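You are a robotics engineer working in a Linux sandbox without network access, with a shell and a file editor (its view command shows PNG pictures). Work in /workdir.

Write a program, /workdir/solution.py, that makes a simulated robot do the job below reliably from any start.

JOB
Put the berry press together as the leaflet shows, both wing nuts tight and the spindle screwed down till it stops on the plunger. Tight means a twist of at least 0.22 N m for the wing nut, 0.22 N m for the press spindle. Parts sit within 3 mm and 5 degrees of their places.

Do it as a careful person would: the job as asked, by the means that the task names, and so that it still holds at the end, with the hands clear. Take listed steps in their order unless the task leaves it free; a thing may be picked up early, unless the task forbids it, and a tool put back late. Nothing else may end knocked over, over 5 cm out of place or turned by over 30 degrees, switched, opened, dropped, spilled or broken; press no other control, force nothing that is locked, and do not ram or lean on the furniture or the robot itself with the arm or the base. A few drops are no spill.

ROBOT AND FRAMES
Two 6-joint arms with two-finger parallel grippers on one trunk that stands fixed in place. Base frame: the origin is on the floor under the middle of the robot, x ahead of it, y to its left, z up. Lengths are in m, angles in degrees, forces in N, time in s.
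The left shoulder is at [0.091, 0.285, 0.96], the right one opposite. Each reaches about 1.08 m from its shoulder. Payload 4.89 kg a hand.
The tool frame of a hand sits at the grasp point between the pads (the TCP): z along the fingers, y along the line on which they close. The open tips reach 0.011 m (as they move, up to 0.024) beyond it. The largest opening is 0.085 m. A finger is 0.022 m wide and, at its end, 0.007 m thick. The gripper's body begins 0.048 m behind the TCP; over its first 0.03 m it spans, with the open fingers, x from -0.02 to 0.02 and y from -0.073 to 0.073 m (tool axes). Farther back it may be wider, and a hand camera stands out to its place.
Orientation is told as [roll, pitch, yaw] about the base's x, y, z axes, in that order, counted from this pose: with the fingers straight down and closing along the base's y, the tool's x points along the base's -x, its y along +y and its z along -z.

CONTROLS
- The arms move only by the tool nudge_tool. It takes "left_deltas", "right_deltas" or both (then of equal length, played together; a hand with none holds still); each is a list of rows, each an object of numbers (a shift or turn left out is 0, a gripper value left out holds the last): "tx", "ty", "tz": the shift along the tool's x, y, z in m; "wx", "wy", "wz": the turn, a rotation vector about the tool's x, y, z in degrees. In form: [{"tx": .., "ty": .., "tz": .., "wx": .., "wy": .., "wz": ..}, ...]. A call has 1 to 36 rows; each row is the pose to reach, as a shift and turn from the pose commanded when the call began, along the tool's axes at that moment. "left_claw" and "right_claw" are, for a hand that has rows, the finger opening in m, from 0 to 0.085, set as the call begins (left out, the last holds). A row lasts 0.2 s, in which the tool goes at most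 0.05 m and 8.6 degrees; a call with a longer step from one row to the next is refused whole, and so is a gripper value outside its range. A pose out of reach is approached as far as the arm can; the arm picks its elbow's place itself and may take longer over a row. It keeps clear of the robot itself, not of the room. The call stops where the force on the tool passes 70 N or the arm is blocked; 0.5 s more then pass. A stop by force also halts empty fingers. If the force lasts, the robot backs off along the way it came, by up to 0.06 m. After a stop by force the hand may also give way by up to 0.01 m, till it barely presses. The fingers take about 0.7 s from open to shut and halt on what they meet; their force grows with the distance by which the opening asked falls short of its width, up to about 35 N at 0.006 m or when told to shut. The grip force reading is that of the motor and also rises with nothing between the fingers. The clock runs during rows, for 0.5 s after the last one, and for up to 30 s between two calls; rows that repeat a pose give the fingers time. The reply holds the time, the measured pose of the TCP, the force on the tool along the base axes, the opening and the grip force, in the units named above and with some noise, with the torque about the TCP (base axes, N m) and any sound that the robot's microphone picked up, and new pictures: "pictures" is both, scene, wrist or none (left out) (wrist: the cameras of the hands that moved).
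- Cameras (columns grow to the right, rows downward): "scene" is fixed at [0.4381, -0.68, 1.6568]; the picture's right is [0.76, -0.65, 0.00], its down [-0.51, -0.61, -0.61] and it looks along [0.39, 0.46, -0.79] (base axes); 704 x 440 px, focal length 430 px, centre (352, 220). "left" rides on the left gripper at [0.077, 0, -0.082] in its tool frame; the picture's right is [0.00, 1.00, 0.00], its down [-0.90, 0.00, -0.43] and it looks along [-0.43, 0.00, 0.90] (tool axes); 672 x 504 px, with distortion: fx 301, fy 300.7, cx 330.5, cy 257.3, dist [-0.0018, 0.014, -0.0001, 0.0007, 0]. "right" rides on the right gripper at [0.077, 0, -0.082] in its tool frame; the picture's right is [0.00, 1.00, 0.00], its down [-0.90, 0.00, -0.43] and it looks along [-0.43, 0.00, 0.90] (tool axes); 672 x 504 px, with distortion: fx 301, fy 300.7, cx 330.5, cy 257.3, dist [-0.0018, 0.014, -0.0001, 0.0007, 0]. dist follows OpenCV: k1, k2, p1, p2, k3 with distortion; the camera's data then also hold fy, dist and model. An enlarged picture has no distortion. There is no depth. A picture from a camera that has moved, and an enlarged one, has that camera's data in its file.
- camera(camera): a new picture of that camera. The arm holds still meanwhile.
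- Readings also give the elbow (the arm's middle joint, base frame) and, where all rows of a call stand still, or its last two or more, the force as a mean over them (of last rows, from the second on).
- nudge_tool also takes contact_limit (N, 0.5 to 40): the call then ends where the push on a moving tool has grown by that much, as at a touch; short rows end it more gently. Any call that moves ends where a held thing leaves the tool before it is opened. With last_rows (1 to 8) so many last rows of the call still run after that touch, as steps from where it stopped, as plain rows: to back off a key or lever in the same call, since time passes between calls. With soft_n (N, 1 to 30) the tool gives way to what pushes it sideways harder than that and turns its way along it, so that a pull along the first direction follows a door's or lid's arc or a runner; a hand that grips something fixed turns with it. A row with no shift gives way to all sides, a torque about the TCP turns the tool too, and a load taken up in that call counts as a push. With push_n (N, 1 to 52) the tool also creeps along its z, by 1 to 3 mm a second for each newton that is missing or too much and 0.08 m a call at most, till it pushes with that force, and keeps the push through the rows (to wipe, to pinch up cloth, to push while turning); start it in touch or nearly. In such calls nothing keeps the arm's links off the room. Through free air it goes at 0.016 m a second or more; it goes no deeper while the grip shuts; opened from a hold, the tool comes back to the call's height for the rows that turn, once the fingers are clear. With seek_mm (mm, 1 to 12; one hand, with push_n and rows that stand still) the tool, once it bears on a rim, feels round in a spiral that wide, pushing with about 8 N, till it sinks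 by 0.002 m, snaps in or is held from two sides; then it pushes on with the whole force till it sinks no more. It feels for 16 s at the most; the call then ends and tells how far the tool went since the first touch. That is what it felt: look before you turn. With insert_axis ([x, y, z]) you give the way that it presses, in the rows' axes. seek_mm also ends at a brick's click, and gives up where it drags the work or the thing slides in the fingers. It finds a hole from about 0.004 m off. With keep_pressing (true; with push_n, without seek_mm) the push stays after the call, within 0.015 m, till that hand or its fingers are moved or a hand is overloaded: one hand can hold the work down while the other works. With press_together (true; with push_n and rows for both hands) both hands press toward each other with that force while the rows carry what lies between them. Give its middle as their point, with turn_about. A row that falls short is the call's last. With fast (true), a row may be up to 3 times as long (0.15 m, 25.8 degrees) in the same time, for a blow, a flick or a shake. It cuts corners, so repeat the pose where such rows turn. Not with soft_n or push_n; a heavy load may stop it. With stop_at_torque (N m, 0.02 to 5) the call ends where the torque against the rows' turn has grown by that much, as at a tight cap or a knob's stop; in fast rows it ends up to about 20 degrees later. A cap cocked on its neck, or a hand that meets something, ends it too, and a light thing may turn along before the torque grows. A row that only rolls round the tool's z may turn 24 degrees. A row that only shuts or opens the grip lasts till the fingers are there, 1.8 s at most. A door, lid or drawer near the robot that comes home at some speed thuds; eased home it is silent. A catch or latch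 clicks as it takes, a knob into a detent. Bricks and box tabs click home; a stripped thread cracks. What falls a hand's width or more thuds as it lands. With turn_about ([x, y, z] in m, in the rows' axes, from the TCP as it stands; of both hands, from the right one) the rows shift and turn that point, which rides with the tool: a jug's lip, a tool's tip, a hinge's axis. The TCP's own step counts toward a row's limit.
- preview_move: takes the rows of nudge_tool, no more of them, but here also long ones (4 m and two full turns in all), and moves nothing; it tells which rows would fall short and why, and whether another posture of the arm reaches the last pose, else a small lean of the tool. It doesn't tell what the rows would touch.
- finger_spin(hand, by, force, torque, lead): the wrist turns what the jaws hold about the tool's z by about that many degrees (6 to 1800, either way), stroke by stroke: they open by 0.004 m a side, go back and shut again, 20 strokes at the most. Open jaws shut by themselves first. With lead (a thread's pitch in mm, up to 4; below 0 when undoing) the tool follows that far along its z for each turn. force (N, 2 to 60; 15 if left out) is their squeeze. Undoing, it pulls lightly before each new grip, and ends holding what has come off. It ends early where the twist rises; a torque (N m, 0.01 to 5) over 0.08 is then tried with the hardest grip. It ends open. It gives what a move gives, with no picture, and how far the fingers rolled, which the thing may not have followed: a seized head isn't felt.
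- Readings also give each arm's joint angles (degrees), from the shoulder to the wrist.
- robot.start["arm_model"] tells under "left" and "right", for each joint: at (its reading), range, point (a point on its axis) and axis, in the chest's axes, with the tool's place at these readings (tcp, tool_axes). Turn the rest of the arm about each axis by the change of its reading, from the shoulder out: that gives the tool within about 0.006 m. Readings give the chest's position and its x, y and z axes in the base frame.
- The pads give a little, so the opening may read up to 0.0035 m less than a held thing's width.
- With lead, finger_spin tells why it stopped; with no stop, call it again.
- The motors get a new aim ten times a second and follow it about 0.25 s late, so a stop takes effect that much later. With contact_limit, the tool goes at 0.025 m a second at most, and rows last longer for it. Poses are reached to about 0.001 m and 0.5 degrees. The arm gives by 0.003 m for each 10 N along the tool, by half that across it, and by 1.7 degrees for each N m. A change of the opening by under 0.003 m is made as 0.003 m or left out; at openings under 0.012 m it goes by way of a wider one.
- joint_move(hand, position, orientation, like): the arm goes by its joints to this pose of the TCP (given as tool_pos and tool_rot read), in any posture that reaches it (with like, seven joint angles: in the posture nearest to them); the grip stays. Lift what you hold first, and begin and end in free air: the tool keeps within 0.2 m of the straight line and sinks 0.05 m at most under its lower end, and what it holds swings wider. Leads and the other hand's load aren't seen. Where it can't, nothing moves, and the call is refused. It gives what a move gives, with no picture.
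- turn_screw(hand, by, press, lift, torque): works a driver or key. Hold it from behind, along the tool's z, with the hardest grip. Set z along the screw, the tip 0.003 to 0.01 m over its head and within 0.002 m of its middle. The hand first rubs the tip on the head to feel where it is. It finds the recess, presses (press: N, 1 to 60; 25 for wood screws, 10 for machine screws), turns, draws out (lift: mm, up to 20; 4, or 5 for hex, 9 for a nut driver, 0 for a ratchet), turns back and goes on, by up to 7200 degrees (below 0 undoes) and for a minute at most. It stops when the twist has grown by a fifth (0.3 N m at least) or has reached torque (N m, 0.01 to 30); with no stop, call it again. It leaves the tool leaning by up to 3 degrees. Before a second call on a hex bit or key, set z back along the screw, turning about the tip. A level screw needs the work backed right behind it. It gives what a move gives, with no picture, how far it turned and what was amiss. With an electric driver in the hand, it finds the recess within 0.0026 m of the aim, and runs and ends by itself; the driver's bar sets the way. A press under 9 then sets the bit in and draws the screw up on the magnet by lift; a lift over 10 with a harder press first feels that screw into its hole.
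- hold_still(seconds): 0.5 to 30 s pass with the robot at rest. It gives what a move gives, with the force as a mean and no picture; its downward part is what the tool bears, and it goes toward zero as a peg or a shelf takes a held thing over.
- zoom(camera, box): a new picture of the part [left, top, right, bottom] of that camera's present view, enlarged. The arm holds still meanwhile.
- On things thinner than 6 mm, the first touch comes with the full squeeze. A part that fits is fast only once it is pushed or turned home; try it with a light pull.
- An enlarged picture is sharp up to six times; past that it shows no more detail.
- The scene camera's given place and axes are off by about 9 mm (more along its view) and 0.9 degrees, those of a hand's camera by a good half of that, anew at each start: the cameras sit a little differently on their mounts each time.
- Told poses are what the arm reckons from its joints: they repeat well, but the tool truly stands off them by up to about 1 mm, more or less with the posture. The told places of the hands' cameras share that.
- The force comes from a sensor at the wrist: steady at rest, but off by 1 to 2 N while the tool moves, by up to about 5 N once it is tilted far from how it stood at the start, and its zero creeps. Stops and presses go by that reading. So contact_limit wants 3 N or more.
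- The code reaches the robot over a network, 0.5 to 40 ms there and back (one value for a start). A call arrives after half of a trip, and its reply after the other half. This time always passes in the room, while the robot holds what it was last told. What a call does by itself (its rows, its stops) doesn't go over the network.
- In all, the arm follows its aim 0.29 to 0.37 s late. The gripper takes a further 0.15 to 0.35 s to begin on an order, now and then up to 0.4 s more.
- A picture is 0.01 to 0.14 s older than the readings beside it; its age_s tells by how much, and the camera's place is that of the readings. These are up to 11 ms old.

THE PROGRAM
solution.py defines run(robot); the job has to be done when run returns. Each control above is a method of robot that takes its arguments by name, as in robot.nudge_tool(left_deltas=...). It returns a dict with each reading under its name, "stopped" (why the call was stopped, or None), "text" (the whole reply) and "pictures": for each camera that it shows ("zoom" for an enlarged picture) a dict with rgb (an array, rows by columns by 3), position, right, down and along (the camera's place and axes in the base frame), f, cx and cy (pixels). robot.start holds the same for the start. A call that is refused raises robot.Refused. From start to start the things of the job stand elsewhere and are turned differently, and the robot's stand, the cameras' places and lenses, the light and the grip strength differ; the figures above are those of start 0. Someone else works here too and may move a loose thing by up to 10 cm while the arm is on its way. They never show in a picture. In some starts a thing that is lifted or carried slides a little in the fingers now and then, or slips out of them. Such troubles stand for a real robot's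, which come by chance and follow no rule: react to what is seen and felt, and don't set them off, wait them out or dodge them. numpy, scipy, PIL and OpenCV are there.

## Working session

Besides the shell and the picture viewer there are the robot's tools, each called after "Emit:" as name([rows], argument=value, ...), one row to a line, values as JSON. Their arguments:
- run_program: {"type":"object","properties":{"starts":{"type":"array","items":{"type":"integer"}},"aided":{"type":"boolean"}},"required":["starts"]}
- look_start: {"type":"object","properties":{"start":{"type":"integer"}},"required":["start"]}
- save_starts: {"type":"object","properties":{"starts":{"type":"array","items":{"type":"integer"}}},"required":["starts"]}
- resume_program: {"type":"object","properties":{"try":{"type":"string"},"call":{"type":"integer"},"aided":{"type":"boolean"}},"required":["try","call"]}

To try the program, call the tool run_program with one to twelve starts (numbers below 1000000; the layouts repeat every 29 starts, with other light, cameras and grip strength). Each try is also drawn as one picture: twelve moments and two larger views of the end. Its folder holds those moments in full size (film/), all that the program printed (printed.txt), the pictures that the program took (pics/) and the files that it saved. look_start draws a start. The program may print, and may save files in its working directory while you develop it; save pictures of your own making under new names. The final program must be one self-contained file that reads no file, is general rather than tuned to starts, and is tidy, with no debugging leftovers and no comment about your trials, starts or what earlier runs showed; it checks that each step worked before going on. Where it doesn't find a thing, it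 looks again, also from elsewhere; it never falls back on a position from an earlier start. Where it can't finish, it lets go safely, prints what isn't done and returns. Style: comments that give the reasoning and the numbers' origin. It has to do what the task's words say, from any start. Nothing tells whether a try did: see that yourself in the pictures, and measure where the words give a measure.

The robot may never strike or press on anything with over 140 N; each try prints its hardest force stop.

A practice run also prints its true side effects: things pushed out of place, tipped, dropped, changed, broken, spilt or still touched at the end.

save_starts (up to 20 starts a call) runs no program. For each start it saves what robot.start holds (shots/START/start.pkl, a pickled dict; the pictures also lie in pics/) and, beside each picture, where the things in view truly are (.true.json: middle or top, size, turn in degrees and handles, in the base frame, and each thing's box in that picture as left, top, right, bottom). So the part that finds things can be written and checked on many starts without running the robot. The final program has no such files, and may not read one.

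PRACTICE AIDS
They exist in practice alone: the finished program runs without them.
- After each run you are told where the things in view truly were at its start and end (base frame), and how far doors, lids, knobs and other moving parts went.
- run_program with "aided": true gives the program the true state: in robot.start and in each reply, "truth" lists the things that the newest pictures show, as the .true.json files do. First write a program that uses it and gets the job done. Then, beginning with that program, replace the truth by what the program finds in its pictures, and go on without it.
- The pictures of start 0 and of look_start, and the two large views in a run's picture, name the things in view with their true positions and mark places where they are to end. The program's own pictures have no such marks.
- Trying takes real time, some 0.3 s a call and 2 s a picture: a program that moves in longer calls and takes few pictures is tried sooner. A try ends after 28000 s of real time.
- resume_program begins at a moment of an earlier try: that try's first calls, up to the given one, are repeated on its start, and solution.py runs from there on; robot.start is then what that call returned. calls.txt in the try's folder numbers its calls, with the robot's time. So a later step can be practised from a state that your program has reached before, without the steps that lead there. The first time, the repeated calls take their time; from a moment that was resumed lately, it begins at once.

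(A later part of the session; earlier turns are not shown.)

```bash
cd /workdir; cat src/p1_geo.py src/p2_parts.py
```

```text
"""Assembles the berry press in the leaflet's order: staves, top hoop, plunger, crossbar, wing nuts, spindle.

All parts are found with the hand cameras: first by colour, then by fitting a solid model of the part to its
edges. The right hand builds; the left hand brings it what lies beyond its reach. Units are m, N and degrees.
"""
from collections import namedtuple
from functools import lru_cache
from itertools import islice, product

import cv2
import numpy as np
from scipy.optimize import least_squares
from scipy.sparse.csgraph import dijkstra
from scipy.spatial.transform import Rotation

MM = 0.001
X, Y, UP = np.eye(3)


class Trouble(Exception):
    """A step has failed and could not be put right."""


class Slipped(Trouble):
    """The part has left the fingers."""


# ------------------------------------------------------------------------------------------------ poses and solids

def unit(v):
    return v / (np.linalg.norm(v, axis=-1, keepdims=True) + 1e-12)


def cross(a, b):
    """For two single vectors this is many times quicker than numpy's."""
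    return np.array([a[1] * b[2] - a[2] * b[1], a[2] * b[0] - a[0] * b[2], a[0] * b[1] - a[1] * b[0]])


def wrap(angle, period=360.0):
    return (angle + period / 2) % period - period / 2


def pose(at=(0, 0, 0), turn=(0, 0, 0)):
    """A 4 x 4 pose from a place and a rotation vector or matrix."""
    T = np.eye(4)
    T[:3, :3] = turn if np.ndim(turn) == 2 else Rotation.from_rotvec(turn, degrees=True).as_matrix()
    T[:3, 3] = at
    return T


def spin(angle):
    return pose(turn=angle * UP)


def shifted(T, by):
    return pose(T[:3, 3] + by, T[:3, :3])


def inv(T):
    return pose(-T[:3, :3].T @ T[:3, 3], T[:3, :3].T)


def carry(T, points):
    return np.asarray(points) @ T[:3, :3].T + T[:3, 3]


def rotvec(T):
    return Rotation.from_matrix(T[:3, :3]).as_rotvec(degrees=True)


def bearing(v):
    return np.degrees(np.arctan2(v[1], v[0]))


def toward(angle):
    return np.array([np.cos(np.radians(angle)), np.sin(np.radians(angle)), 0.0])


def angle_between(a, b):
    return np.degrees(np.arccos(np.clip(unit(a) @ unit(b), -1, 1)))


def flat_distance(a, b):
    return np.linalg.norm(np.asarray(a)[..., :2] - np.asarray(b)[..., :2], axis=-1)


DOWN = pose(turn=180 * Y)                                   # the tool at roll, pitch and yaw 0
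ALONG_X = pose(turn=np.array([Y, UP, X]).T)                 # lays a prism along x; its outline is then (y, z)
ALONG_Y = pose(turn=np.array([X, UP, -Y]).T)                # lays a prism along y; its outline is then (x, z)


class Solid:
    """A convex prism, given in mm. It yields the edges that a camera sees, hides what is behind it and is an obstacle.

    With `taper` its top is smaller than its foot by these factors. A bore only lends its two rims to the picture;
    `hole` is the radius about the z axis within which it is empty.
    """

    def __init__(self, outline, low, high, place=np.eye(4), bore=False, taper=1.0, hole=0.0):
        flat = np.array(outline, float) * MM
        sides = np.roll(flat, -1, 0) - flat
        if sides[0, 0] * sides[1, 1] < sides[0, 1] * sides[1, 0]:
            flat = flat[::-1]
        n = len(flat)
        foot, top = np.c_[flat, np.full(n, low * MM)], np.c_[flat * taper, np.full(n, high * MM)]
        normals = np.vstack([unit(np.cross(np.roll(foot, -1, 0) - foot, top - foot) / MM ** 2), -UP, UP])
        edges = []                                          # rows: point, direction, the two faces, is it a crease
        for i in range(n):
            j = (i + 1) % n
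            lines = [(foot[i], foot[j], n, 1), (top[i], top[j], n + 1, 1)]
            for a, b, other, crease in lines + ([] if bore else [(foot[j], top[j], j, n < 12)]):
                count = int(np.clip(np.linalg.norm(b - a) / (1.5 * MM), 1, 14 + np.linalg.norm(b - a) / (12 * MM)))
                edges += [np.r_[a + (b - a) * (k + .5) / count, unit(b - a), i, other, crease] for k in range(count)]
        edges = np.array(edges)
        self.bore, self.hole = bore, hole * MM
        self.corners = carry(place, np.vstack([foot, top]))
        self.normals = normals @ place[:3, :3].T
        self.offsets = (self.corners @ self.normals.T).max(0)
        self.points, self.tangents = carry(place, edges[:, :3]), edges[:, 3:6] @ place[:3, :3].T
        self.faces, self.crease = edges[:, 6:8].astype(int), edges[:, 8] > 0
        self.low, self.high = self.corners.min(0), self.corners.max(0)

    def edges(self, eye):
        """Points and directions of the creases and the outline that face the eye."""
        front = (self.normals @ eye - self.offsets > 0)[self.faces]
        keep = front[:, 1] if self.bore else np.where(self.crease, front.any(1), front[:, 0] != front[:, 1])
        return self.points[keep], self.tangents[keep]

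    def hides(self, points, eye, grow):
        """Whether the line from each point to the eye passes through the solid, grown by `grow`."""
        start = points @ self.normals.T - self.offsets - grow
        end = self.normals @ eye - self.offsets - grow
        cut = start / np.where(abs(start - end) < 1e-12, 1e-12, start - end)
        enter = np.where(start > 0, np.where(end > 0, 2.0, cut), 0.0).max(1)
        leave = np.where((start <= 0) & (end > 0), cut, 1.0).min(1)
        if self.hole:                                       # the line is farthest from the axis at one of its ends
            ends = [points + share[:, None] * (eye - points) for share in (enter, leave)]
            return (enter < leave) & (np.maximum(*(np.hypot(p[:, 0], p[:, 1]) for p in ends)) > self.hole - grow)
        return enter < leave

    def gap(self, points):
        gaps = (points @ self.normals.T - self.offsets).max(1)
        return np.maximum(gaps, self.hole - np.hypot(points[:, 0], points[:, 1])) if self.hole else gaps


def block(x, y, z, **more):
    """A box; a single number is a full size about zero, a pair a range."""
    (x0, x1), (y0, y1), (z0, z1) = (r if np.ndim(r) else (-r / 2, r / 2) for r in (x, y, z))
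    return Solid([(x0, y0), (x1, y0), (x1, y1), (x0, y1)], z0, z1, **more)


def rod(radius, low, high, x=0.0, **more):
    count = 24 if radius < 10 else 48 if radius < 50 else 72
    a = np.arange(count) * 2 * np.pi / count
    return Solid(np.c_[x + radius * np.cos(a), radius * np.sin(a)], low, high, **more)


def hidden(points, eye, things, grow):
    """Which points lie behind any of the things, given as pairs of solids and pose."""
    out = np.zeros(len(points), bool)
    for solids, T in things:
        local, local_eye = carry(inv(T), points), carry(inv(T), eye)
        for solid in solids:
            if not solid.bore:
                out |= solid.hides(local, local_eye, grow)
    return out


def least_gap(points, radii, things):
    """The smallest gap between some balls and the things; gaps over 30 mm all count the same."""
    least = 30 * MM
    for solids, T in things:
        local = carry(inv(T), points)
        low, high = local + (radii + least)[:, None], local - (radii + least)[:, None]
        for solid in solids:
            near = ((low > solid.low) & (high < solid.high)).all(1)
            if near.any() and not solid.bore:
                least = min(least, (solid.gap(local[near]) - radii[near]).min())
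    return least


# ------------------------------------------------------------------------------------------------ the parts
# Sizes in mm, triangulated from hand camera pictures. A part's frame lies in the middle of its underside.

POST_X = 97                         # the posts, and the crossbar's holes, from the middle
RING_TOP, PAN_FLOOR, SHOULDER, POST_TOP = 62, 40, 180, 209          # heights over the table
PAN_RADIUS, SOCKET_RADIUS = 118, 56.6
RACK_FLOOR, RACK_TOP, SLOT_PITCH = 8, 26, 38
STAVE_LENGTH, HOOP_HEIGHT, PLUNGER_HEIGHT, SPINDLE_LENGTH = 100, 15, 116, 96
BAR_HEIGHT, BOSS_TOP = 14, 26
NUT_RADIUS, NUT_SPAN, WING_TIP = 9, 44, 16.8

WING = [(8, 2.5), (17.9, 7.8), (22, 16.8), (19.3, 23.5), (12, 22.6), (7.7, 13.5)]
POSTS = [rod(r, low, high, x=side * POST_X) for side in (1, -1)
         for r, low, high in ((8, PAN_FLOOR, SHOULDER), (4, SHOULDER, POST_TOP))]
POST_END = [rod(4, SHOULDER + BAR_HEIGHT, POST_TOP - 1.5), rod(4, POST_TOP - 1.5, POST_TOP, taper=0.75)]
PAN = [rod(PAN_RADIUS, 0, PAN_FLOOR), block(20, (-148, -110), (10, 50)), rod(PAN_RADIUS, PAN_FLOOR, 57, hole=112),
       rod(70, PAN_FLOOR, RING_TOP, hole=46)] + POSTS
RACK = [block(5 * SLOT_PITCH + 39, 40, (0, RACK_TOP)), block(5 * SLOT_PITCH + 68, 50, (0, RACK_FLOOR))]
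HOOP = [rod(69, 0, HOOP_HEIGHT, hole=46), rod(46, 0, HOOP_HEIGHT, bore=True)]
PLUNGER = [rod(43.6, 0, 15.5), rod(18.8, 15.5, PLUNGER_HEIGHT - 5), rod(19.9, PLUNGER_HEIGHT - 5, PLUNGER_HEIGHT)]
BAR = [block(228, 30, (0, BAR_HEIGHT)), rod(14, BAR_HEIGHT, BOSS_TOP)] + \
      [rod(5, 0, BAR_HEIGHT, x=side * POST_X, bore=True) for side in (1, -1)]
NUT = [rod(NUT_RADIUS, 0, 12.6), rod(4.3, 0, 12.6, bore=True)] + \
      [Solid(np.array(WING) * [side, 1], -2.5, 2.5, place=ALONG_Y) for side in (1, -1)]
HANDLE = pose([0, 0, (SPINDLE_LENGTH - 9) * MM]) @ ALONG_X
SPINDLE = [rod(7, 0, SPINDLE_LENGTH - 22.5), rod(11, SPINDLE_LENGTH - 22.5, SPINDLE_LENGTH),
           rod(4, -22, 22, place=HANDLE), rod(7.5, 22, 46, place=HANDLE), rod(7.5, -46, -22, place=HANDLE)]
SPINDLE_FOOT = 9                    # the spindle's tip over the table as it stands in its block
SPINDLE_BLOCK = [block(52, 52, (0, 45))]


def stave(place=np.eye(4)):
    return [block(12, 22, (0, STAVE_LENGTH - 3), place=place),
            block(12, 22, (STAVE_LENGTH - 3, STAVE_LENGTH), place=place, taper=(8 / 12, 18 / 22))]


def slot(k):
    return pose([(k - 2.5) * SLOT_PITCH * MM, 0, RACK_FLOOR * MM])


def socket(k):
    return spin(30 * k) @ pose([SOCKET_RADIUS * MM, 0, PAN_FLOOR * MM])


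STAVE = stave()
SOLIDS = {'stave': STAVE, 'hoop': HOOP, 'plunger': PLUNGER, 'crossbar': BAR, 'wing nut': NUT, 'spindle': SPINDLE}
FULL_RACK = RACK + [solid for k in range(6) for solid in stave(slot(k))]


def tip_reach(opening):
    """How far the fingertips reach beyond the TCP: they swing on links of 57 mm."""
    return 24 * MM - 57 * MM * (1 - np.cos(np.arcsin(max(opening / 2 - 5 * MM, 0) / (57 * MM))))


@lru_cache(maxsize=None)
def gripper(opening_mm):
    """The hand in its tool frame: pads, pad carriers, links, palm, body, cable box and camera."""
    half, tip = opening_mm / 2, tip_reach(opening_mm * MM) / MM
    elbow = min(61 + half / 2, 74)
    solids = []
    for side in (1, -1):
        link = np.array([(half, tip - 38), (half + 14, tip - 38), (half + 27, tip - 44), (elbow, -64), (elbow, -76),
                         (6, -88)]) * [side, 1]
        solids += [block(22, sorted((side * half, side * (half + 7))), (tip - 38, tip)),
                   block(19, sorted((side * (half + 7), side * (half + 14))), (tip - 45, tip - 7)),
                   Solid(cv2.convexHull(link.astype('f4'))[:, 0], -19, 19, place=ALONG_X)]
    return solids + [block(40, 86, (-100, -48)), rod(38, -190, -98), block((-56, -30), 36, (-124, -84)),
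                     block((62, 101), 32, (-121, -85))]
```

```bash
cd /workdir; cat src/p0_dev.py src/p3_view.py src/p4_map.py
```

```text
import pickle, time  #dev
T0 = time.time(); NPIC = [0]  #dev
def log(*a):  #dev
    np.set_printoptions(precision=2, suppress=True, linewidth=200)  #dev
    with open('log.txt', 'a') as f: print(*a, file=f)  #dev
def show(T): return np.r_[T[:3, 3] * 1000, rotvec(T)].round(1)  #dev
def log_arm(arm, T, claw, options):  #dev
    r = arm.reply  #dev
    log('  ', arm.side[0], '#%d' % arm.robot.n, 't%.0f' % r['t'], (arm.pose[:3, 3] * 1000).round(1), 'err', ((arm.pose - T)[:3, 3] * 1000).round(1), rotvec(arm.pose @ inv(T)).round(1), 'F', arm.force.round(1), 'Tz %.3f' % arm.torque[2], 'w %.1f' % (arm.width * 1000), '' if claw is None else 'c%.0f' % (claw * 1000), options or '', (r['stopped'] or '').split(';')[0].split(': ')[-1], r.get('sound', ''))  #dev
def keep(arm, picture, view):  #dev
    NPIC[0] += 1; view.n = NPIC[0]  #dev
    p = {k: v for k, v in picture.items() if k != 'rgb'}  #dev
    p.update(jpg=cv2.imencode('.jpg', picture['rgb'][:, :, ::-1], [1, 97, cv2.IMWRITE_JPEG_SAMPLING_FACTOR, cv2.IMWRITE_JPEG_SAMPLING_FACTOR_444])[1], tool=arm.pose, width=arm.width, mount=arm.mount, wood=arm.wood, side=arm.side)  #dev
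    with open('views.pkl', 'ab') as f: pickle.dump(p, f)  #dev
import traceback, base64  #dev
STATE = None  #dev
class Counted:  #dev
    def __init__(self, robot): self.r, self.n, self.start, self.Refused = robot, 0, robot.start, robot.Refused  #dev
    def __getattr__(self, k):  #dev
        def f(**a):  #dev
            self.n += 1; r = getattr(self.r, k)(**a)  #dev
            self.truth = r.get('truth') or []  #dev
            if r.get('truth'): pickle.dump((self.n, NPIC[0] + 1, r['truth']), open('truth.pkl', 'ab'))  #dev
            return r  #dev
        return f  #dev
def skip(job, robot, k):  #dev
    models = dict(PAN=PAN, RACK=RACK, HOOP=HOOP, PLUNGER=PLUNGER, BAR=BAR, NUT=NUT, SPINDLE=SPINDLE, STAVE=STAVE, SPINDLE_BLOCK=SPINDLE_BLOCK)  #dev
    arms = dict(left=job.left, right=job.right)  #dev
    if STATE:  #dev
        st = pickle.loads(base64.b64decode(STATE))  #dev
        if k < st['k']: return True  #dev
        if k == st['k']:  #dev
            robot.n = st['n']; job.__dict__.update(st['job']); job.busy = arms[st['busy']]  #dev
            def mk(d): s = Solid.__new__(Solid); s.__dict__.update(d); return s  #dev
            job.things = {n: (models[s] if isinstance(s, str) else [mk(d) for d in s], T) for n, (s, T) in st['things'].items()}  #dev
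            for n, a in arms.items(): a.__dict__.update(st[n])  #dev
    st = dict(k=k, n=robot.n, busy=job.busy.side, job={a: b for a, b in job.__dict__.items() if a not in ('left', 'right', 'busy', 'things')},  #dev
              things={n: (next((m for m in models if models[m] is s), None) or [d.__dict__ for d in s], T) for n, (s, T) in job.things.items()},  #dev
              **{n: {a: b for a, b in arm.__dict__.items() if a not in ('robot', 'reply')} for n, arm in arms.items()})  #dev
    pickle.dump(st, open(f'state{k}.pkl', 'wb')); log('STEP', k, 'call', robot.n, 'real %.0f' % (time.time() - T0))  #dev
# ------------------------------------------------------------------------------------------------ seeing

MOUNT_DOUBT = [4 * MM, 4 * MM, 9 * MM, 0.6, 0.6, 0.6]       # how far a camera may sit off its told place


class View:
    """One picture of a hand camera, with the hand that shows in it."""

    def __init__(self, picture, hand, mount, wood=None):
        self.rgb, self.hand, self.wood = picture['rgb'], hand, wood
        axes = Rotation.from_matrix(np.array([picture[k] for k in ('right', 'down', 'along')]).T).as_matrix()
        self.told = pose(picture['position'], axes)
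        self.focal = np.array([picture['f'], picture.get('fy', picture['f'])])
        self.centre = np.array([picture['cx'], picture['cy']]) - 0.5    # told from the pixel's corner
        self.lens = np.array(picture.get('dist', np.zeros(5)), float)
        # In logarithms, brightness and colour cast are mere offsets.
        logs = np.log(cv2.GaussianBlur(self.rgb.astype('f4'), (0, 0), 0.9) + 6)
        self.colour = np.dstack([logs[..., 0] - logs[..., 1], logs[..., 1] - logs[..., 2], logs[..., 1]])
        self.remount(mount)

    def remount(self, mount):
        """Takes the camera's true seat (shift and turn in its own axes) into account."""
        self.pose = self.told @ pose(mount[:3], mount[3:])
        self.eye = self.pose[:3, 3]

    def pixels(self, points):
        local = (points - self.eye) @ self.pose[:3, :3]
        depth = np.maximum(local[..., 2], 1e-3)
        x, y = np.clip(local[..., 0] / depth, -3, 3), np.clip(local[..., 1] / depth, -3, 3)
        k1, k2, p1, p2, _ = self.lens
        r2 = x * x + y * y
        gain = 1 + k1 * r2 + k2 * r2 * r2
        return np.stack([x * gain + 2 * p1 * x * y + p2 * (r2 + 2 * x * x),
                         y * gain + 2 * p2 * x * y + p1 * (r2 + 2 * y * y)], -1) * self.focal + self.centre

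    def inside(self, pixels):
        return ((pixels > 4) & (pixels < np.array(self.rgb.shape[1::-1]) - 5)).all(-1)

    def pixel_size(self, point):
        return np.linalg.norm(point - self.eye) / self.focal[0]

    def across(self, points, tangents):
        """Where edges lie in the picture, and the direction across them."""
        at = self.pixels(points)
        along = unit(self.pixels(points + 1e-4 * tangents) - at)
        return at, np.stack([along[..., 1], -along[..., 0]], -1)

    def tone(self, name):
        """0 to 1 for each pixel: table, red paint, bare metal or oak, told by how its hue differs from the table's."""
        red, yellow = (self.colour[..., :2] - self.wood).transpose(2, 0, 1)
        ramp = lambda value, low, high: np.clip((value - low) / (high - low), 0, 1)
        if name == 'table':
            return ramp(-np.hypot(red, yellow / 1.8), -0.12, -0.06)
        if name == 'red':
            return ramp(red, 0.35, 0.55)
        if name == 'metal':
            return ramp(-yellow, 0.08, 0.18) * ramp(-red, -0.03, 0.04)
        return ramp(red, 0.05, 0.14) * ramp(-red, -0.5, -0.38)


def sample(image, pixels):
    pixels = pixels.astype('f4')
    return cv2.remap(image, pixels[..., 0], pixels[..., 1], cv2.INTER_LINEAR, borderMode=cv2.BORDER_REPLICATE)


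def visible_edges(view, solids, T, others=()):
    """The edges of a part at pose T that show in a view, in the part's frame."""
    eye = carry(inv(T), view.eye)
    points, tangents = (np.vstack(a) for a in zip(*(s.edges(eye) for s in solids)))
    keep = ~hidden(points + 0.5 * MM * unit(eye - points), eye, [(solids, np.eye(4))], -0.1 * MM)
    points, tangents = points[keep], tangents[keep]
    world = carry(T, points)
    keep = view.inside(view.pixels(world)) & ~hidden(world, view.eye, [view.hand, *others], 1 * MM)
    return points[keep], tangents[keep]


def contrast(change, signed):
    """The size of a step in colour across an edge; if `signed`, only a red that is brighter on its right counts."""
    return np.maximum(-change @ [1, 0, 1], 0) if signed else np.linalg.norm(change * [1.5, 1.5, 1], axis=-1)


def seek_edges(view, points, tangents, reach, signed):
    """Looks across each expected edge, `reach` pixels either way, for the clearest step in colour."""
    at, normal = view.across(points, tangents)
    along = np.stack([-normal[:, 1], normal[:, 0]], -1)
    steps = np.arange(-np.ceil(reach) - 1.5, np.ceil(reach) + 1.6, 0.5)
    line = at[:, None] + steps[:, None] * normal[:, None]
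    profile = sum(sample(view.colour, line + k * along[:, None]) for k in (-2, 0, 2)) / 3
    slope = contrast(profile[:, 2:] - profile[:, :-2], signed)
    steps = steps[1:-1]
    peak = (slope[:, 1:-1] >= slope[:, :-2]) & (slope[:, 1:-1] > slope[:, 2:])
    merit = np.where(peak, np.sqrt(slope[:, 1:-1]) * np.exp(-0.5 * (steps[1:-1] / reach) ** 2), 0)
    best, rows = merit.argmax(1) + 1, np.arange(len(at))
    before, top, after = (slope[rows, best + k] for k in (-1, 0, 1))
    offset = steps[best] + 0.25 * (before - after) / np.minimum(before - 2 * top + after, -1e-9)
    # The grain of the picture makes slopes of up to about 0.012 a pixel.
    return at + normal * offset[:, None], normal, (merit.max(1) > 0) & (top > 0.015)


def nudged(T, step, axes):
    """T shifted and turned about its own origin by six numbers that count along `axes`."""
    return pose(T[:3, 3] + axes @ step[:3], pose(turn=axes @ step[3:6])[:3, :3] @ T[:3, :3])


def fit_edges(views, edges_of, guess, doubt, axes=np.eye(3), reach=2 * MM, mount=None, signed=False):
    """Fits a pose to the pictures; `doubt` is how far each of its six numbers may be off (0: it is known).

    With `mount`, the camera's seat is fitted along with it. Gives the pose, the share of the expected edges that
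    were found within a pixel of their place, and the seat.
    """
    doubt = np.r_[doubt, np.zeros(6) if mount is None else MOUNT_DOUBT]
    free = np.flatnonzero(doubt)

    def unpack(z):
        step = np.zeros(12)
        step[free] = z * doubt[free]
        if mount is not None:
            for view in views:
                view.remount(mount + step[6:])
        return nudged(guess, step, axes), step[6:]

    def misses(z):
        T, _ = unpack(z)
        return np.concatenate([((view.pixels(carry(T, points)) - found) * normal).sum(1)
                               for view, points, found, normal in matches])

    z = np.zeros(len(free))
    for share in (1, 0.6, 0.35, 0.2, 0):
        T, _ = unpack(z)
        matches, weights, widths, expected = [], [], [], 0
        for view in views:
            points, tangents = edges_of(view, T)
            if len(points) < 10:
                continue
            size = view.pixel_size(carry(T, points.mean(0)))
            pixels = max(2.5, share * reach / size)
            found, normal, clear = seek_edges(view, carry(T, points), tangents @ T[:3, :3].T, pixels, signed)
            matches.append((view, points[clear], found[clear], normal[clear]))
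            # Neighbouring points share their errors: a picture is worth some 30 readings, good to 0.15 mm each.
            weights += [30 / len(points) / max(0.15 * MM / size, 0.4) ** 2] * clear.sum()
            widths += [pixels / 3] * clear.sum()
            expected += len(points)
        if len(weights) < 20:
            return guess, 0.0, mount
        miss = misses(z)
        slopes = np.array([(misses(z + 0.01 * e) - miss) / 0.01 for e in np.eye(len(z))]).T
        step = np.zeros(len(z))
        for _ in range(5):                                  # least squares that heed far-off points less and less
            weighted = slopes.T * weights / (1 + ((miss + slopes @ step) / widths) ** 2)
            step = -np.linalg.solve(weighted @ slopes + np.eye(len(z)), weighted @ miss + z)
        z = z + step
    quality = (abs(misses(z)) < 1.3).sum() / expected
    T, step = unpack(z)
    return T, quality, None if mount is None else mount + step


def scan_edges(views, edges_of, guesses, shifts, signed=False):
    """Tries each guess at each shift and gives the pose whose edges lie best on those of the pictures."""
    grid = np.linalg.norm(shifts[1] - shifts[0])
    scores = np.zeros((len(guesses), len(shifts)))
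    for view in views:
        blur = max(0.8, 0.45 * grid / view.pixel_size(guesses[0][:3, 3]))
        soft = cv2.GaussianBlur(view.colour, (0, 0), blur)
        for i, T in enumerate(guesses):
            points, tangents = edges_of(view, T)
            if len(points) < 10:
                continue
            pick = slice(None, None, 1 + len(points) // 250)
            points = carry(T, points[pick])
            _, normal = view.across(points, tangents[pick] @ T[:3, :3].T)
            at, span = view.pixels(points + shifts[:, None]), normal * 1.3 * blur
            step = contrast(sample(soft, at + span) - sample(soft, at - span), signed)
            scores[i] += (step / (step + 0.15)).mean(1)         # a faint edge counts nearly as much as a strong one
    i, j = np.unravel_index(scores.argmax(), scores.shape)
    return shifted(guesses[i], shifts[j])


def square(span, step, a=X, b=Y):
    ticks = np.arange(-round(span / step), round(span / step) + 1) * step
    return np.array([s * a + t * b for s in ticks for t in ticks])


def ring_edges(view, T, others=(), posts=POSTS):
    """The top edges of the pan's twelve-sided ring of sockets: the sharpest mark that the pan has."""
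    lines = [((a, t * a, RING_TOP), side * Y) for a, side in ((46.15, 1), (48.3, -1), (64.95, 1), (68.1, -1))
             for t in np.linspace(-.2, .2, 5)]
    lines += [((r, side * 12.8, RING_TOP), -side * X) for r in (54, 57, 60) for side in (1, -1)]
    points, tangents = (np.vstack([carry(spin(30 * k), a) for k in range(12)]) for a in zip(*lines))
    world = carry(T, points * MM)
    keep = view.inside(view.pixels(world)) & ~hidden(world, view.eye, [view.hand, (posts, T), *others], 1 * MM)
    return points[keep] * MM, tangents[keep]


# ------------------------------------------------------------------------------------------------ finding by colour

CELL = 2 * MM
MAP_X, MAP_Y = np.arange(0.50, 1.20, CELL), np.arange(-1.0, 0.70, CELL)     # all that the two arms can reach
MAP = np.stack(np.meshgrid(MAP_X, MAP_Y, [0.0], indexing='ij'), -1)[:, :, 0]


def open_share(view, things=()):
    """0 where a picture shows the hand or one of the things, else 1."""
    mask = np.ones(view.rgb.shape[:2], 'f4')
    for solids, T in (view.hand, *things):
        for solid in solids:
            corners = carry(T, solid.corners)
            if ((corners - view.eye) @ view.pose[:3, 2]).min() > -20 * MM:
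                cv2.fillConvexPoly(mask, cv2.convexHull(view.pixels(corners).astype('i4')), 0)
    return cv2.erode(mask, np.ones((9, 9)))


def wood_colour(views, table):
    """The table's hue to this camera: it is what most of the surface in reach shows."""
    hues = []
    for view in views:
        at = view.pixels(MAP[75:275:5, 125:725:5] + table * UP)
        hues.append(sample(view.colour, at)[view.inside(at) & (sample(open_share(view), at) > 0.5)][:, :2])
    hues = np.vstack(hues)
    return np.median(hues[(hues[:, 0] < 0.6) & (hues[:, 1] > 0.25)], 0)


def plan_view(views, tone, height, things=(), scant=0.001):
    """The tone that the views agree on at one height, as a map; things at other heights smear out.

    Steep views count most. Where they count little more than `scant` in all, the map fades.
    """
    total, weight = np.zeros(MAP.shape[:2], 'f4'), np.full(MAP.shape[:2], scant, 'f4')
    for view in views:
        at = view.pixels(MAP + height * UP)
        steep = -unit(MAP + height * UP - view.eye)[..., 2]
        share = view.inside(at) * sample(open_share(view, things), at) * steep ** 4
        total += share * sample(view.tone(tone), at)
        weight += share
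    return total / weight


def stencil(look, yaw):
    """A filter that gives the mean tone on a shape less a multiple of that around it."""
    ticks = np.arange(-look.size // 2, look.size // 2 + 1) * CELL / MM
    a, b = np.meshgrid(ticks, ticks, indexing='ij')
    c, s, _ = toward(yaw)
    x, y = c * a + s * b, c * b - s * a
    on, off = look.shape(x, y), look.surround(x, y) & ~look.shape(x, y)
    return (on / on.sum() - look.strict * off / off.sum()).astype('f4')


def disc(radius, hole=0.0):
    return lambda x, y: (np.hypot(x, y) <= radius) & (np.hypot(x, y) >= hole)


def best_match(chart, look, allowed=True):
    """Where a shape fits a map best: its score, and a pose at height 0."""
    best = (-1.0, np.eye(4))
    for yaw in look.yaws:
        scores = np.where(allowed, cv2.filter2D(chart, -1, stencil(look, yaw)), -1)
        cell = np.unravel_index(scores.argmax(), scores.shape)
        if scores[cell] > best[0]:
            best = (scores[cell], pose(MAP[cell], yaw * UP))
    return best


def stave_row(x, y):
    return (abs(x) < 3 * SLOT_PITCH) & (abs(x % SLOT_PITCH - SLOT_PITCH / 2) < 6) & (abs(y) < 11)


# How a part shows from above: its tone, the heights in mm at which that shows, its shape and its surround (tests of
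# x and y in mm), the reach of both, the least score that counts, how much the tone counts against it in the surround
# (more for small parts, which a corner of the leaflet would mimic), and the turns to try.
Look = namedtuple('Look', 'tone heights shape surround size least strict yaws', defaults=(1, [0]))
LOOKS = {
    'pan': Look('red', [55], disc(116), disc(135), 135, 0.35),
    'rack': Look('oak', [70, 100], stave_row, lambda x, y: (abs(x) < 140) & (abs(y) < 24), 145, 0.12,
                 yaws=range(84, 97, 2)),
    'crossbar': Look('red', [BAR_HEIGHT], lambda x, y: (abs(x) < 114) & (abs(y) < 15) & (np.hypot(x, y) > 14),
                     lambda x, y: (abs(x) < 130) & (abs(y) < 30), 135, 0.3, yaws=range(0, 180, 3)),
    'hoop': Look('metal', [HOOP_HEIGHT], disc(69, 46), disc(80, 35), 80, 0.3),
    'plunger': Look('metal', [PLUNGER_HEIGHT], disc(20), disc(34), 35, 0.25),
    'spindle': Look('metal', [SPINDLE_FOOT + SPINDLE_LENGTH], disc(11), disc(30), 30, 0.1, strict=2),
    'wing nut': Look('metal', [NUT_RADIUS + 3], disc(17), disc(40), 40, 0.1, strict=2.5),
}


def spot(views, name, table, allowed=True, things=()):
    """The rough pose of a part that stands on the table, or None; what the known things cover is left out."""
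    look = LOOKS[name]
    chart = np.mean([plan_view(views, look.tone, table + h * MM, things, 0.15) for h in look.heights], 0)
    score, T = best_match(chart.astype('f4'), look, allowed)
    spot.score = score  #dev
    return shifted(T, table * UP) if score > look.least else None
```

```bash
cd /workdir; cat src/p5_arm.py src/p6_bench.py
```

```text
# ------------------------------------------------------------------------------------------------ the arms

ROW_KEYS = ('tx', 'ty', 'tz', 'wx', 'wy', 'wz')
ROW_SHIFT, ROW_TURN, ROW_ROLL = 35 * MM, 8.0, 20.0          # a little under what a row may do
CAMERA = pose(np.array([76.88, -0.1, -81.56]) * MM, np.array([Y, [-.902, 0, -.431], [-.431, 0, .902]]).T)
UPPER_ARM, FOREARM, WRIST_SIDE, WRIST_AHEAD, WRIST_TO_TCP = 0.425, 0.392, 0.134, 0.1, 0.242    # from arm_model
STRETCH = 0.807                     # shoulder to wrist with the elbow still bent by 18 degrees
ROLL_LIMIT = 168                    # the last joint stops at 172


def leaned(yaw, lean=0.0, heading=0.0):
    """A tool orientation: turned by yaw, then with the fingers swung by `lean` toward the bearing `heading`."""
    return pose(turn=lean * toward(heading - 90)) @ spin(yaw) @ DOWN


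def skin(solids, spacing=5 * MM):
    """Points all over some solids, for clearance checks."""
    points = []
    for solid in solids:
        ticks = [np.arange(low + MM, high, 2 * spacing) for low, high in zip(solid.low, solid.high)]
        grid = np.stack(np.meshgrid(*ticks), -1).reshape(-1, 3)
        points += [solid.corners, solid.points, grid[abs(solid.gap(grid) + spacing) < spacing]]
    points = np.vstack(points)
    return points[np.unique(np.round(points / spacing), axis=0, return_index=True)[1]]


@lru_cache(maxsize=None)
def hand_skin(opening_mm):
    return np.vstack([skin(gripper(opening_mm)[:6], 4 * MM), skin(gripper(opening_mm)[6:], 7 * MM)])


class Arm:
    """One arm: what it can reach, its motions and its camera."""

    def __init__(self, robot, side):
        self.robot, self.side = robot, side
        self.sign = 1 if side == 'right' else -1
        self.base = np.array([0.06, -0.42 * self.sign, robot.start['chest position'][2]])
        self.mount, self.wood, self.biases = np.zeros(6), None, []
        self.level = 0.0                    # added to all heights, so that both arms agree about the table's
        self.read(robot.start)
        self.aim = self.pose                # the pose last commanded

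    def read(self, reply):
        value = lambda name: np.array(reply[f'{self.side}_{name}'], float)
        turn = Rotation.from_euler('xyz', value('tool_rot'), degrees=True).as_matrix()
        self.told = pose(value('tool_pos'), turn) @ DOWN
        self.width, self.force, self.torque = float(value('width')), value('ft_force'), value('wrist_torque')
        self.stopped = reply['stopped']
        self.reply = reply  #dev

    @property
    def pose(self):
        """The tool's pose; its told place is off by up to 1 mm against the steadier one told with the pictures."""
        return shifted(self.told, (np.mean(self.biases, 0) if self.biases else 0) + self.level * UP)

    def heading(self, point):
        return bearing(point - self.base)

    def wrist(self, at, fingers):
        """The direction of the arm's plane, the wrist's outer joint, and the axis of that joint."""
        outer = at - WRIST_TO_TCP * fingers
        aside = np.degrees(np.arcsin(min(1.0, WRIST_SIDE / flat_distance(outer, self.base))))
        ahead = toward(self.heading(outer) - self.sign * aside)
        return ahead, outer, unit(cross(fingers, cross(UP, ahead)))

    def posture(self, T):
        """How far the arm is stretched at a tool pose, and the angle of its last joint."""
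        ahead, outer, axis = self.wrist(T[:3, 3], T[:3, 2])
        inner = outer - WRIST_AHEAD * axis - self.base
        roll = np.degrees(np.arctan2(cross(axis, T[:3, 0]) @ T[:3, 2], -axis @ T[:3, 0]))
        return np.hypot(inner @ ahead, inner[2]), roll

    def reaches(self, T):
        stretch, roll = self.posture(T)
        ahead, _, axis = self.wrist(T[:3, 3], T[:3, 2])
        # The wrist is singular when the fingers point across the arm's plane.
        return 0.3 < stretch < STRETCH and abs(roll) < ROLL_LIMIT and abs(cross(UP, ahead) @ T[:3, 2]) < 0.85

    def rolled(self, at, fingers, roll):
        """The tool pose with the last joint at the angle `roll`."""
        _, _, axis = self.wrist(at, fingers)
        x = -pose(turn=-roll * fingers)[:3, :3] @ axis
        return pose(at, np.array([x, cross(fingers, x), fingers]).T)

    def line(self, a, b, shift=ROW_SHIFT, turn=ROW_TURN):
        """Poses along the straight way from a to b, turning so that the last joint stays inside its range."""
        rolls = self.posture(a)[1], self.posture(b)[1]
        sweep = np.hypot(abs(rolls[1] - rolls[0]) + abs(self.heading(a[:3, 3]) - self.heading(b[:3, 3])),
                         angle_between(a[:3, 2], b[:3, 2]))
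        count = int(max(np.linalg.norm(b[:3, 3] - a[:3, 3]) / shift, sweep / turn)) + 1
        mix = lambda u, v, k: u + (v - u) * k / count
        while True:
            poses = [self.rolled(mix(a[:3, 3], b[:3, 3], k), unit(mix(a[:3, 2], b[:3, 2], k)), mix(*rolls, k))
                     for k in range(count + 1)]
            if max(np.linalg.norm(rotvec(inv(u) @ v)) for u, v in zip(poses, poses[1:])) <= turn:
                return poses[1:]
            count += 1 + count // 5

    def body(self, T, opening, load=None):
        """Balls (middles, radii) that cover the hand, its load, the wrist and the forearm."""
        ahead, outer, axis = self.wrist(T[:3, 3], T[:3, 2])
        inner = outer - WRIST_AHEAD * axis
        root = inner - self.sign * WRIST_SIDE * cross(UP, ahead)
        span = min(np.linalg.norm(root - self.base), UPPER_ARM + FOREARM - MM)
        along = (span ** 2 + UPPER_ARM ** 2 - FOREARM ** 2) / (2 * span)
        out = unit(root - self.base)
        elbow = self.base + along * out + np.sqrt(UPPER_ARM ** 2 - along ** 2) * cross(out, cross(UP, ahead))
        links = np.vstack([np.linspace(a, b, n) for a, b, n in
                           ((outer + 0.04 * T[:3, 2], outer, 2), (outer, inner, 4), (inner, root, 5), (root, elbow, 12))])
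        points = hand_skin(round(opening / MM))
        points = carry(T, points if load is None else np.vstack([points, load]))
        return np.vstack([points, links]), np.r_[np.zeros(len(points)), np.full(len(links), 55 * MM)]

    def play(self, poses, claw=None, **options):
        """One call of nudge_tool, a row for each pose."""
        rows, turn = [], np.zeros(3)
        for T in poses:
            step, last = inv(self.aim) @ T, turn
            turn = rotvec(step)
            if np.linalg.norm(turn - last) > 180:           # past half a revolution the turn goes on counting
                turn = turn - 360 * unit(turn)
            rows.append(dict(zip(ROW_KEYS, map(float, np.r_[step[:3, 3], turn]))))
        call = {f'{self.side}_deltas': rows}
        if claw is not None:
            call[f'{self.side}_claw'] = float(np.clip(claw, 0, 0.085))
        self.read(self.robot.nudge_tool(**call, **options))
        self.aim = self.pose if self.stopped else poses[-1]
        log_arm(self, poses[-1], claw, options)  #dev

    def follow(self, poses, claw=None, **options):
        """Plays any number of poses; tells whether it got through without a stop."""
        poses = poses + poses[-1:]                          # the repeated row lets the arm catch up
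        for first in range(0, len(poses), 36):
            self.play(poses[first:first + 36], claw, **options)
            if self.stopped:
                return False
        # Rows count from the pose last commanded, which is not told. Reckoning it from the rows drifts, and the
        # measured pose scatters about it by 0.3 mm: halfway between the two is better than either. A miss far
        # beyond that scatter means that the reckoning was lost while something held the hand.
        miss = inv(self.aim) @ self.pose
        share = 1.0 if np.linalg.norm(miss[:3, 3]) > 1.3 * MM else 0.5
        self.aim = self.aim @ pose(miss[:3, 3] * share, rotvec(miss) * share)
        return True

    def move(self, T, claw=None, shift=ROW_SHIFT, **options):
        return self.follow(self.line(self.aim, T, shift), claw, **options)

    def settle(self, T, within=0.6 * MM):
        """Closes in on a pose in free air; the joints stick a little, so that may take a few goes."""
        for _ in range(3):
            miss = inv(self.pose) @ T
            if np.linalg.norm(miss[:3, 3]) < within and np.linalg.norm(rotvec(miss)) < 0.6:
                break
            self.move(T)

    def roll(self, by, step=ROW_ROLL, pitch=0.0, **options):
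        """Rolls the tool about its fingers, clockwise as seen from the wrist, and follows a thread of that pitch."""
        angles = np.linspace(0, by, int(abs(by) / step) + 2)[1:]
        return self.follow([self.aim @ pose(a / 360 * pitch * UP, a * UP) for a in angles], **options)

    def claw(self, opening):
        """Opens or shuts the fingers; a lone row that stands still lasts till they are there."""
        self.play([self.aim], opening)

    def twist(self):
        """The twist about the vertical. A seated thread makes it chatter, so this is the middle one of five."""
        readings = []
        for _ in range(5):
            self.read(self.robot.hold_still(seconds=0.5))
            readings.append(self.torque[2])
        log('twist', readings)  #dev
        return np.median(readings)

    def look(self, target=None, radius=None):
        """A picture from where the hand is: the whole view, or enlarged about a ball at `target`."""
        if target is None:
            picture = self.robot.camera(camera=self.side)['pictures'][self.side]
        else:
            x, y, depth = carry(inv(self.pose @ CAMERA @ pose(self.mount[:3], self.mount[3:])), target)
            half = np.clip(301 * radius / depth * np.sqrt(1 + (x * x + y * y) / depth ** 2), 42, 252)
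            u = np.clip(330.5 + 301 * x / depth, half * 4 / 3, 672 - half * 4 / 3)
            v = np.clip(257.3 + 301 * y / depth, half, 504 - half)
            box = [int(k) for k in (u - half * 4 / 3, v - half, u + half * 4 / 3, v + half)]
            picture = self.robot.zoom(camera=self.side, box=box)['pictures']['zoom']
        before = self.pose
        self.biases = self.biases[-7:] + [picture['position'] - carry(self.told, CAMERA[:3, 3])]
        self.aim = shifted(self.aim, (self.pose - before)[:3, 3])
        picture['position'] = picture['position'] + self.level * UP
        view = View(picture, (gripper(round(max(self.width, 0) / MM))[:7], self.pose), self.mount, self.wood)
        keep(self, picture, view)  #dev
        return view


# ------------------------------------------------------------------------------------------------ the bench

class Bench:
    """What is known about the table and the things on it, and how the hands get about among them."""

    def __init__(self, robot):
        self.left, self.right = Arm(robot, 'left'), Arm(robot, 'right')
        self.table, self.top = None, None       # the table's height, and the map's cells that belong to it
        self.things = {}                        # name: (solids, pose)
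        self.busy = self.left                   # the arm that is over the table

    def at(self, name):
        return self.things[name][1]

    def others(self, *names):
        return [thing for name, thing in self.things.items() if name not in names]

    def gap(self, arm, T, opening, load=None, ignore=()):
        return least_gap(*arm.body(T, opening, load), self.others(*ignore))

    def free(self, arm, poses, opening, need, load=None, ignore=()):
        return all(arm.reaches(T) for T in poses) and all(self.gap(arm, T, opening, load, ignore) > need for T in poses)

    def waypoints(self, arm, start, goal, span):
        """Columns of poses over and round both ends of a way, and round the pan, which is what most ways pass.

        Gives the poses, and which pairs of them may be joined: in a column, on a level, or near the same end.
        """
        a, b = start[:3, 3], goal[:3, 3]
        near = [(0, 0), (0.07, 0), (0.14, 0), (0.07, 70), (0.07, -70), (0.07, 140), (0.07, -140)]
        columns = [(p + r * toward(arm.heading(p) + 180 + aside), share) for p, share in ((a, 0), (b, 1)) for r, aside in near]
        if 'pan' in self.things:
            pan = self.at('pan')[:3, 3]
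            ring = [pan + (PAN_RADIUS * MM + span + 20 * MM) * toward(bearing(b - pan) + k) for k in range(0, 360, 30)]
            columns += [(p, flat_distance(p, a) / (flat_distance(p, a) + flat_distance(p, b))) for p in ring]
        low, high = sorted((a[2], b[2]))
        levels = np.r_[low + np.array([0, 15, 30, 55, 85, 120, 160, 205, 255, 310, 370]) * MM, high + np.array([0, 25]) * MM]
        levels = levels[levels < max(high + MM, arm.base[2] + 0.28)]
        rolls = arm.posture(start)[1], arm.posture(goal)[1]
        nodes = [(start, 0, a[2], 0), (goal, len(near), b[2], 1)]
        for (k, (p, share)), z in product(enumerate(columns), levels):
            fingers = unit(start[:3, 2] * (1 - share) + goal[:3, 2] * share)
            T = arm.rolled([*p[:2], z], fingers, rolls[0] * (1 - share) + rolls[1] * share)
            if arm.reaches(T):
                nodes.append((T, k, z, share))
        poses, column, level, share = (np.array(values) for values in zip(*nodes))
        same = lambda values: values[:, None] == values
        joined = same(column) | same(level) | same(share)
        joined[0, 1] = joined[1, 0] = True
        return poses, joined

    def hazard(self):
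        """How bad it is to lose a part over each cell of the map: on other things, into the pan, or off the table."""
        ramp = lambda distance, safe: np.clip(1 - distance / safe, 0, 1)
        pan = flat_distance(MAP, self.at('pan')[:3, 3])
        return 3 * ramp(self.room(), 50 * MM) + 15 * ramp(self.room(*self.things), 60 * MM) \
            + 8 * (pan < PAN_RADIUS * MM + 10 * MM) + 20 * (pan < 50 * MM)

    def route(self, arm, start, goal, opening, load=None):
        """Rows along the cheapest free way from start to goal, or None.

        A load is carried low and over bare table, where a fall does the least harm. The legs are only checked for
        room once they are part of the cheapest way.
        """
        span = 0.08 if load is None else flat_distance(carry(goal, load), goal[:3, 3]).max()
        poses, joined = self.waypoints(arm, start, goal, span)
        turns = np.einsum('aij,bij->ab', poses[:, :3, :3], poses[:, :3, :3])
        costs = np.hypot(np.linalg.norm(poses[:, None, :3, 3] - poses[:, :3, 3], axis=-1), 0.05 * np.sqrt(abs(3 - turns)))
        if load is not None:
            places = np.array([[*carry(T, load.mean(0))[:2], carry(T, load)[:, 2].min()] for T in poses])
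            on_way = np.linspace(places[:, None], places[None], 9)[1::2]
            cells = np.clip(((on_way - MAP[0, 0]) / CELL).astype(int)[..., :2], 0, np.array(MAP.shape[:2]) - 1)
            costs *= 1 + (self.hazard()[cells[..., 0], cells[..., 1]] + (on_way[..., 2] - self.table) / 0.06).mean(0)
        costs = np.where(joined, costs + 0.04, np.inf)      # each corner costs a little
        ends = [(T[:3, 3], self.gap(arm, T, opening, load) - 1.5 * MM) for T in (start, goal)]

        def toll(T):
            """What it costs to pass a pose. A hand that sets out or ends close to something may be as close nearby."""
            gap = self.gap(arm, T, opening, load) if arm.posture(T)[0] < STRETCH + 5 * MM else -np.inf
            wanted = min(12 * MM, *(least + np.linalg.norm(T[:3, 3] - p) / 25 for p, least in ends))
            return 0 if gap > wanted else 0.5 if gap > min(4 * MM, *(least for _, least in ends)) else np.inf

        checked = {0, 1}
        for _ in range(1500):
            lengths, before = dijkstra(costs, indices=0, return_predecessors=True)
            if np.isinf(lengths[1]):
                break
            path = [1]
            while path[0] != 0:
                path.insert(0, int(before[path[0]]))
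            legs = list(zip(path, path[1:]))
            new = next((item for item in path + legs if item not in checked), None)
            if new is None:                                 # the arm lags and would cut the corners, so it rests a row
                load is not None and log('   way', len(checked), '%.2f' % lengths[1], *[(poses[i][:3, 3] * 1000).round() for i in path])  #dev
                return [T for i, j in legs for T in arm.line(poses[i], poses[j]) + [poses[j]]][:-1]
            checked.add(new)
            if new in legs:
                line, most = arm.line(poses[new[0]], poses[new[1]], 8 * MM, 6.0), 0
                for T in line[4::8] + line:                 # a coarse look first finds most obstacles sooner
                    most = max(most, toll(T))
                    if np.isinf(most):
                        break
                costs[new] += most
            else:
                costs[:, new] += toll(poses[new])
        return None

    def travel(self, arm, goal, opening=None, load=None):
        """Takes the hand to a pose; tells whether there was a free way. Only one arm is over the table at a time."""
        if self.busy not in (arm, None):
            other, self.busy = self.busy, None
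            self.park(other)
        self.busy = arm
        # The fingers are slow, so they narrow before the way and widen after it.
        if opening is not None and opening < arm.width - 3 * MM:
            arm.claw(opening)
        rows = self.route(arm, arm.aim, goal, max(arm.width, 0), load)
        if rows is None:
            log('no route', show(arm.pose), show(goal))  #dev
            return False
        if not arm.follow(rows):
            raise Slipped() if load is not None else Trouble(f'the {arm.side} arm was stopped: {arm.stopped}')
        if opening is not None and opening > arm.width + 3 * MM:
            arm.claw(opening)
        return True

    def park(self, arm):
        """Takes a hand out of the other's way, to its own side in front of the table."""
        rest = shifted(DOWN, [0.42, -0.62 * arm.sign, arm.base[2] - 0.02])
        if np.linalg.norm((arm.pose - rest)[:3, 3]) > 20 * MM and not self.travel(arm, rest):
            raise Trouble(f'the {arm.side} arm found no way back')

    def survey(self, arm):
        """Two rows of overlapping pictures of the arm's half of the table, from 0.1 m over the shoulders."""
        views = []
        lanes = np.arange(-0.68, 0, 0.22) if arm is self.right else np.arange(0.44, -0.1, -0.22)
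        for x, lean, ys in ((0.72, 0, lanes), (0.80, 15, lanes[::-1])):
            for y in ys:
                goal = shifted(leaned(0, lean), [x, y, arm.base[2] + 0.1])
                if self.travel(arm, goal, 0.085):
                    views.append(arm.look())
        return views

    def chart_table(self, views):
        """The table is the largest patch of wood in sight, and square to the robot; what is large and pale on it is the leaflet."""
        def patches(tone, least_width):
            solid = cv2.morphologyEx((plan_view(views, tone, self.table) > 0.6).astype('u1'), cv2.MORPH_OPEN,
                                     np.ones((round(least_width / CELL),) * 2))
            count, labels = cv2.connectedComponents(solid)
            return [labels == k for k in range(1, count)]

        wood = max(patches('table', 30 * MM), key=np.sum)
        front = np.median(MAP_X[wood.argmax(0)][wood.any(0)])
        right, left = (np.median(MAP_Y[::way][wood[:, ::way].argmax(1)][wood.any(1)]) for way in (1, -1))
        self.top = (MAP[..., 0] > front) & (MAP[..., 1] > right) & (MAP[..., 1] < left)
        outline = block((front / MM, MAP_X[-1] / MM), (right / MM, left / MM), (-60, 0))
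        self.things['table'] = ([outline], pose(self.table * UP))
        inner = cv2.erode(self.top.astype('u1'), np.ones((25, 25))) > 0
        pale = sorted((MAP[patch & inner][:, :2] for patch in patches('metal', 38 * MM)), key=len, reverse=True)
        pale = [p for p in pale if len(p) * CELL ** 2 > 0.003 and flat_distance(p.mean(0), pale[0].mean(0)) < 0.35]
        if pale:
            # The leaflet stands 0.26 m high and leans away; a wall on its foot line is on the safe side.
            hull = cv2.approxPolyDP(cv2.convexHull((np.vstack(pale) / MM).astype('f4')), 4, True)
            self.things['leaflet'] = ([Solid(hull[:, 0], 0, 260)], pose(self.table * UP))

    def room(self, *ignore):
        """For each cell of the map, how far it is from the table's edge and from all that stands on the table."""
        vacant = self.top.astype('u1')
        for solids, T in self.others('table', *ignore):
            for solid in solids:
                cells = (carry(T, solid.corners) - MAP[0, 0])[:, 1::-1] / CELL
                cv2.fillConvexPoly(vacant, cv2.convexHull(cells.round().astype('i4')), 0)
        return cv2.distanceTransform(vacant, cv2.DIST_L2, 5) * CELL

    def viewpoint(self, arm, target, distance, yaw, lean, heading):
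        """The tool pose that shows the target 16 degrees over the picture's middle, well clear of the fingers."""
        T = leaned(yaw, lean, heading)
        sight = (T @ CAMERA @ pose(turn=16 * X))[:3, 2]
        return shifted(T, target - distance * sight - carry(T, CAMERA[:3, 3]))

    def viewpoints(self, arm, target, distance):
        """Poses to look at a target from, the steepest first; each from another side than the one before."""
        heading = arm.heading(target)
        for lean in (0, 12, 24, 36, 48):
            for roll in (0, 70, -70, 140, -140):
                for farther in (0, 0.05, 0.1, 0.15):
                    T = self.viewpoint(arm, target, distance + farther, heading + roll, lean, heading)
                    if self.free(arm, [T], 0.085, 20 * MM):
                        yield T
                        break

    def circle(self, arm, target, distance):
        """Takes the camera round a target, stopping at up to six places that see it from well different sides."""
        heading = arm.heading(target)
        for roll, lean, aside in ((-150, 0, 0), (-75, 25, -70), (0, 0, 0), (0, 35, 0), (75, 25, 70), (150, 0, 0)):
            for more, farther in product((0, 10, 20, 30), (0, 0.05, 0.1)):
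                swing = lean * toward(heading + aside) + more * toward(heading)
                T = self.viewpoint(arm, target, distance + farther, heading + roll, np.linalg.norm(swing), bearing(swing))
                if self.free(arm, [T], 0.085, 20 * MM) and self.travel(arm, T, 0.085):
                    yield
                    break

    def calibrate(self, arm, edges_of, guess, height, radius, yaws, signed):
        """Finds how the camera sits on the hand, from pictures of one thing from several sides; gives its pose."""
        target, views, singles = guess[:3, 3] + height * UP, [], []
        for _ in self.circle(arm, target, 0.26):
            view = arm.look(target, radius + 15 * MM)
            rough = scan_edges([view], edges_of, [guess @ spin(a) for a in yaws], square(24 * MM, 1.5 * MM), signed)
            T, quality, _ = fit_edges([view], edges_of, rough, [3 * MM] * 3 + [1, 1, 2], signed=signed)
            log('cal', view.n, show(T), round(quality, 2))  #dev
            if quality > 0.4:
                views.append(view)
                singles.append(T)
                guess, yaws = pose(guess[:3, 3], spin(bearing(T[:3, 0]))[:3, :3]), (0,)
        if len(views) < 4:
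            raise Trouble(f'the {arm.side} camera could not be calibrated')
        # First make the single fits agree, then fit all edges together.
        marks = [edges_of(view, T)[0][::5] for view, T in zip(views, singles)]
        shown = [view.pixels(carry(T, points)) for view, T, points in zip(views, singles, marks)]
        scale = np.array([5 * MM] * 3 + [0.01, 0.01, 2] + MOUNT_DOUBT)

        def misses(z):
            T = nudged(guess, z * scale, np.eye(3))
            for view in views:
                view.remount((z * scale)[6:])
            return np.concatenate([(v.pixels(carry(T, p)) - s).ravel() for v, p, s in zip(views, marks, shown)] + [z])

        step = least_squares(misses, np.zeros(12), loss='soft_l1').x * scale
        T, quality, arm.mount = fit_edges(views, edges_of, nudged(guess, step * [1, 1, 1, 0, 0, 1, 0, 0, 0, 0, 0, 0], np.eye(3)),
                                          [3 * MM] * 3 + [0, 0, 1], reach=1 * MM, mount=step[6:], signed=signed)
        log('calibrated', arm.side, show(T), round(quality, 2), arm.mount * [1e3, 1e3, 1e3, 1, 1, 1])  #dev
        if quality < 0.4:
            raise Trouble(f'the {arm.side} camera could not be calibrated')
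        return T, views
```

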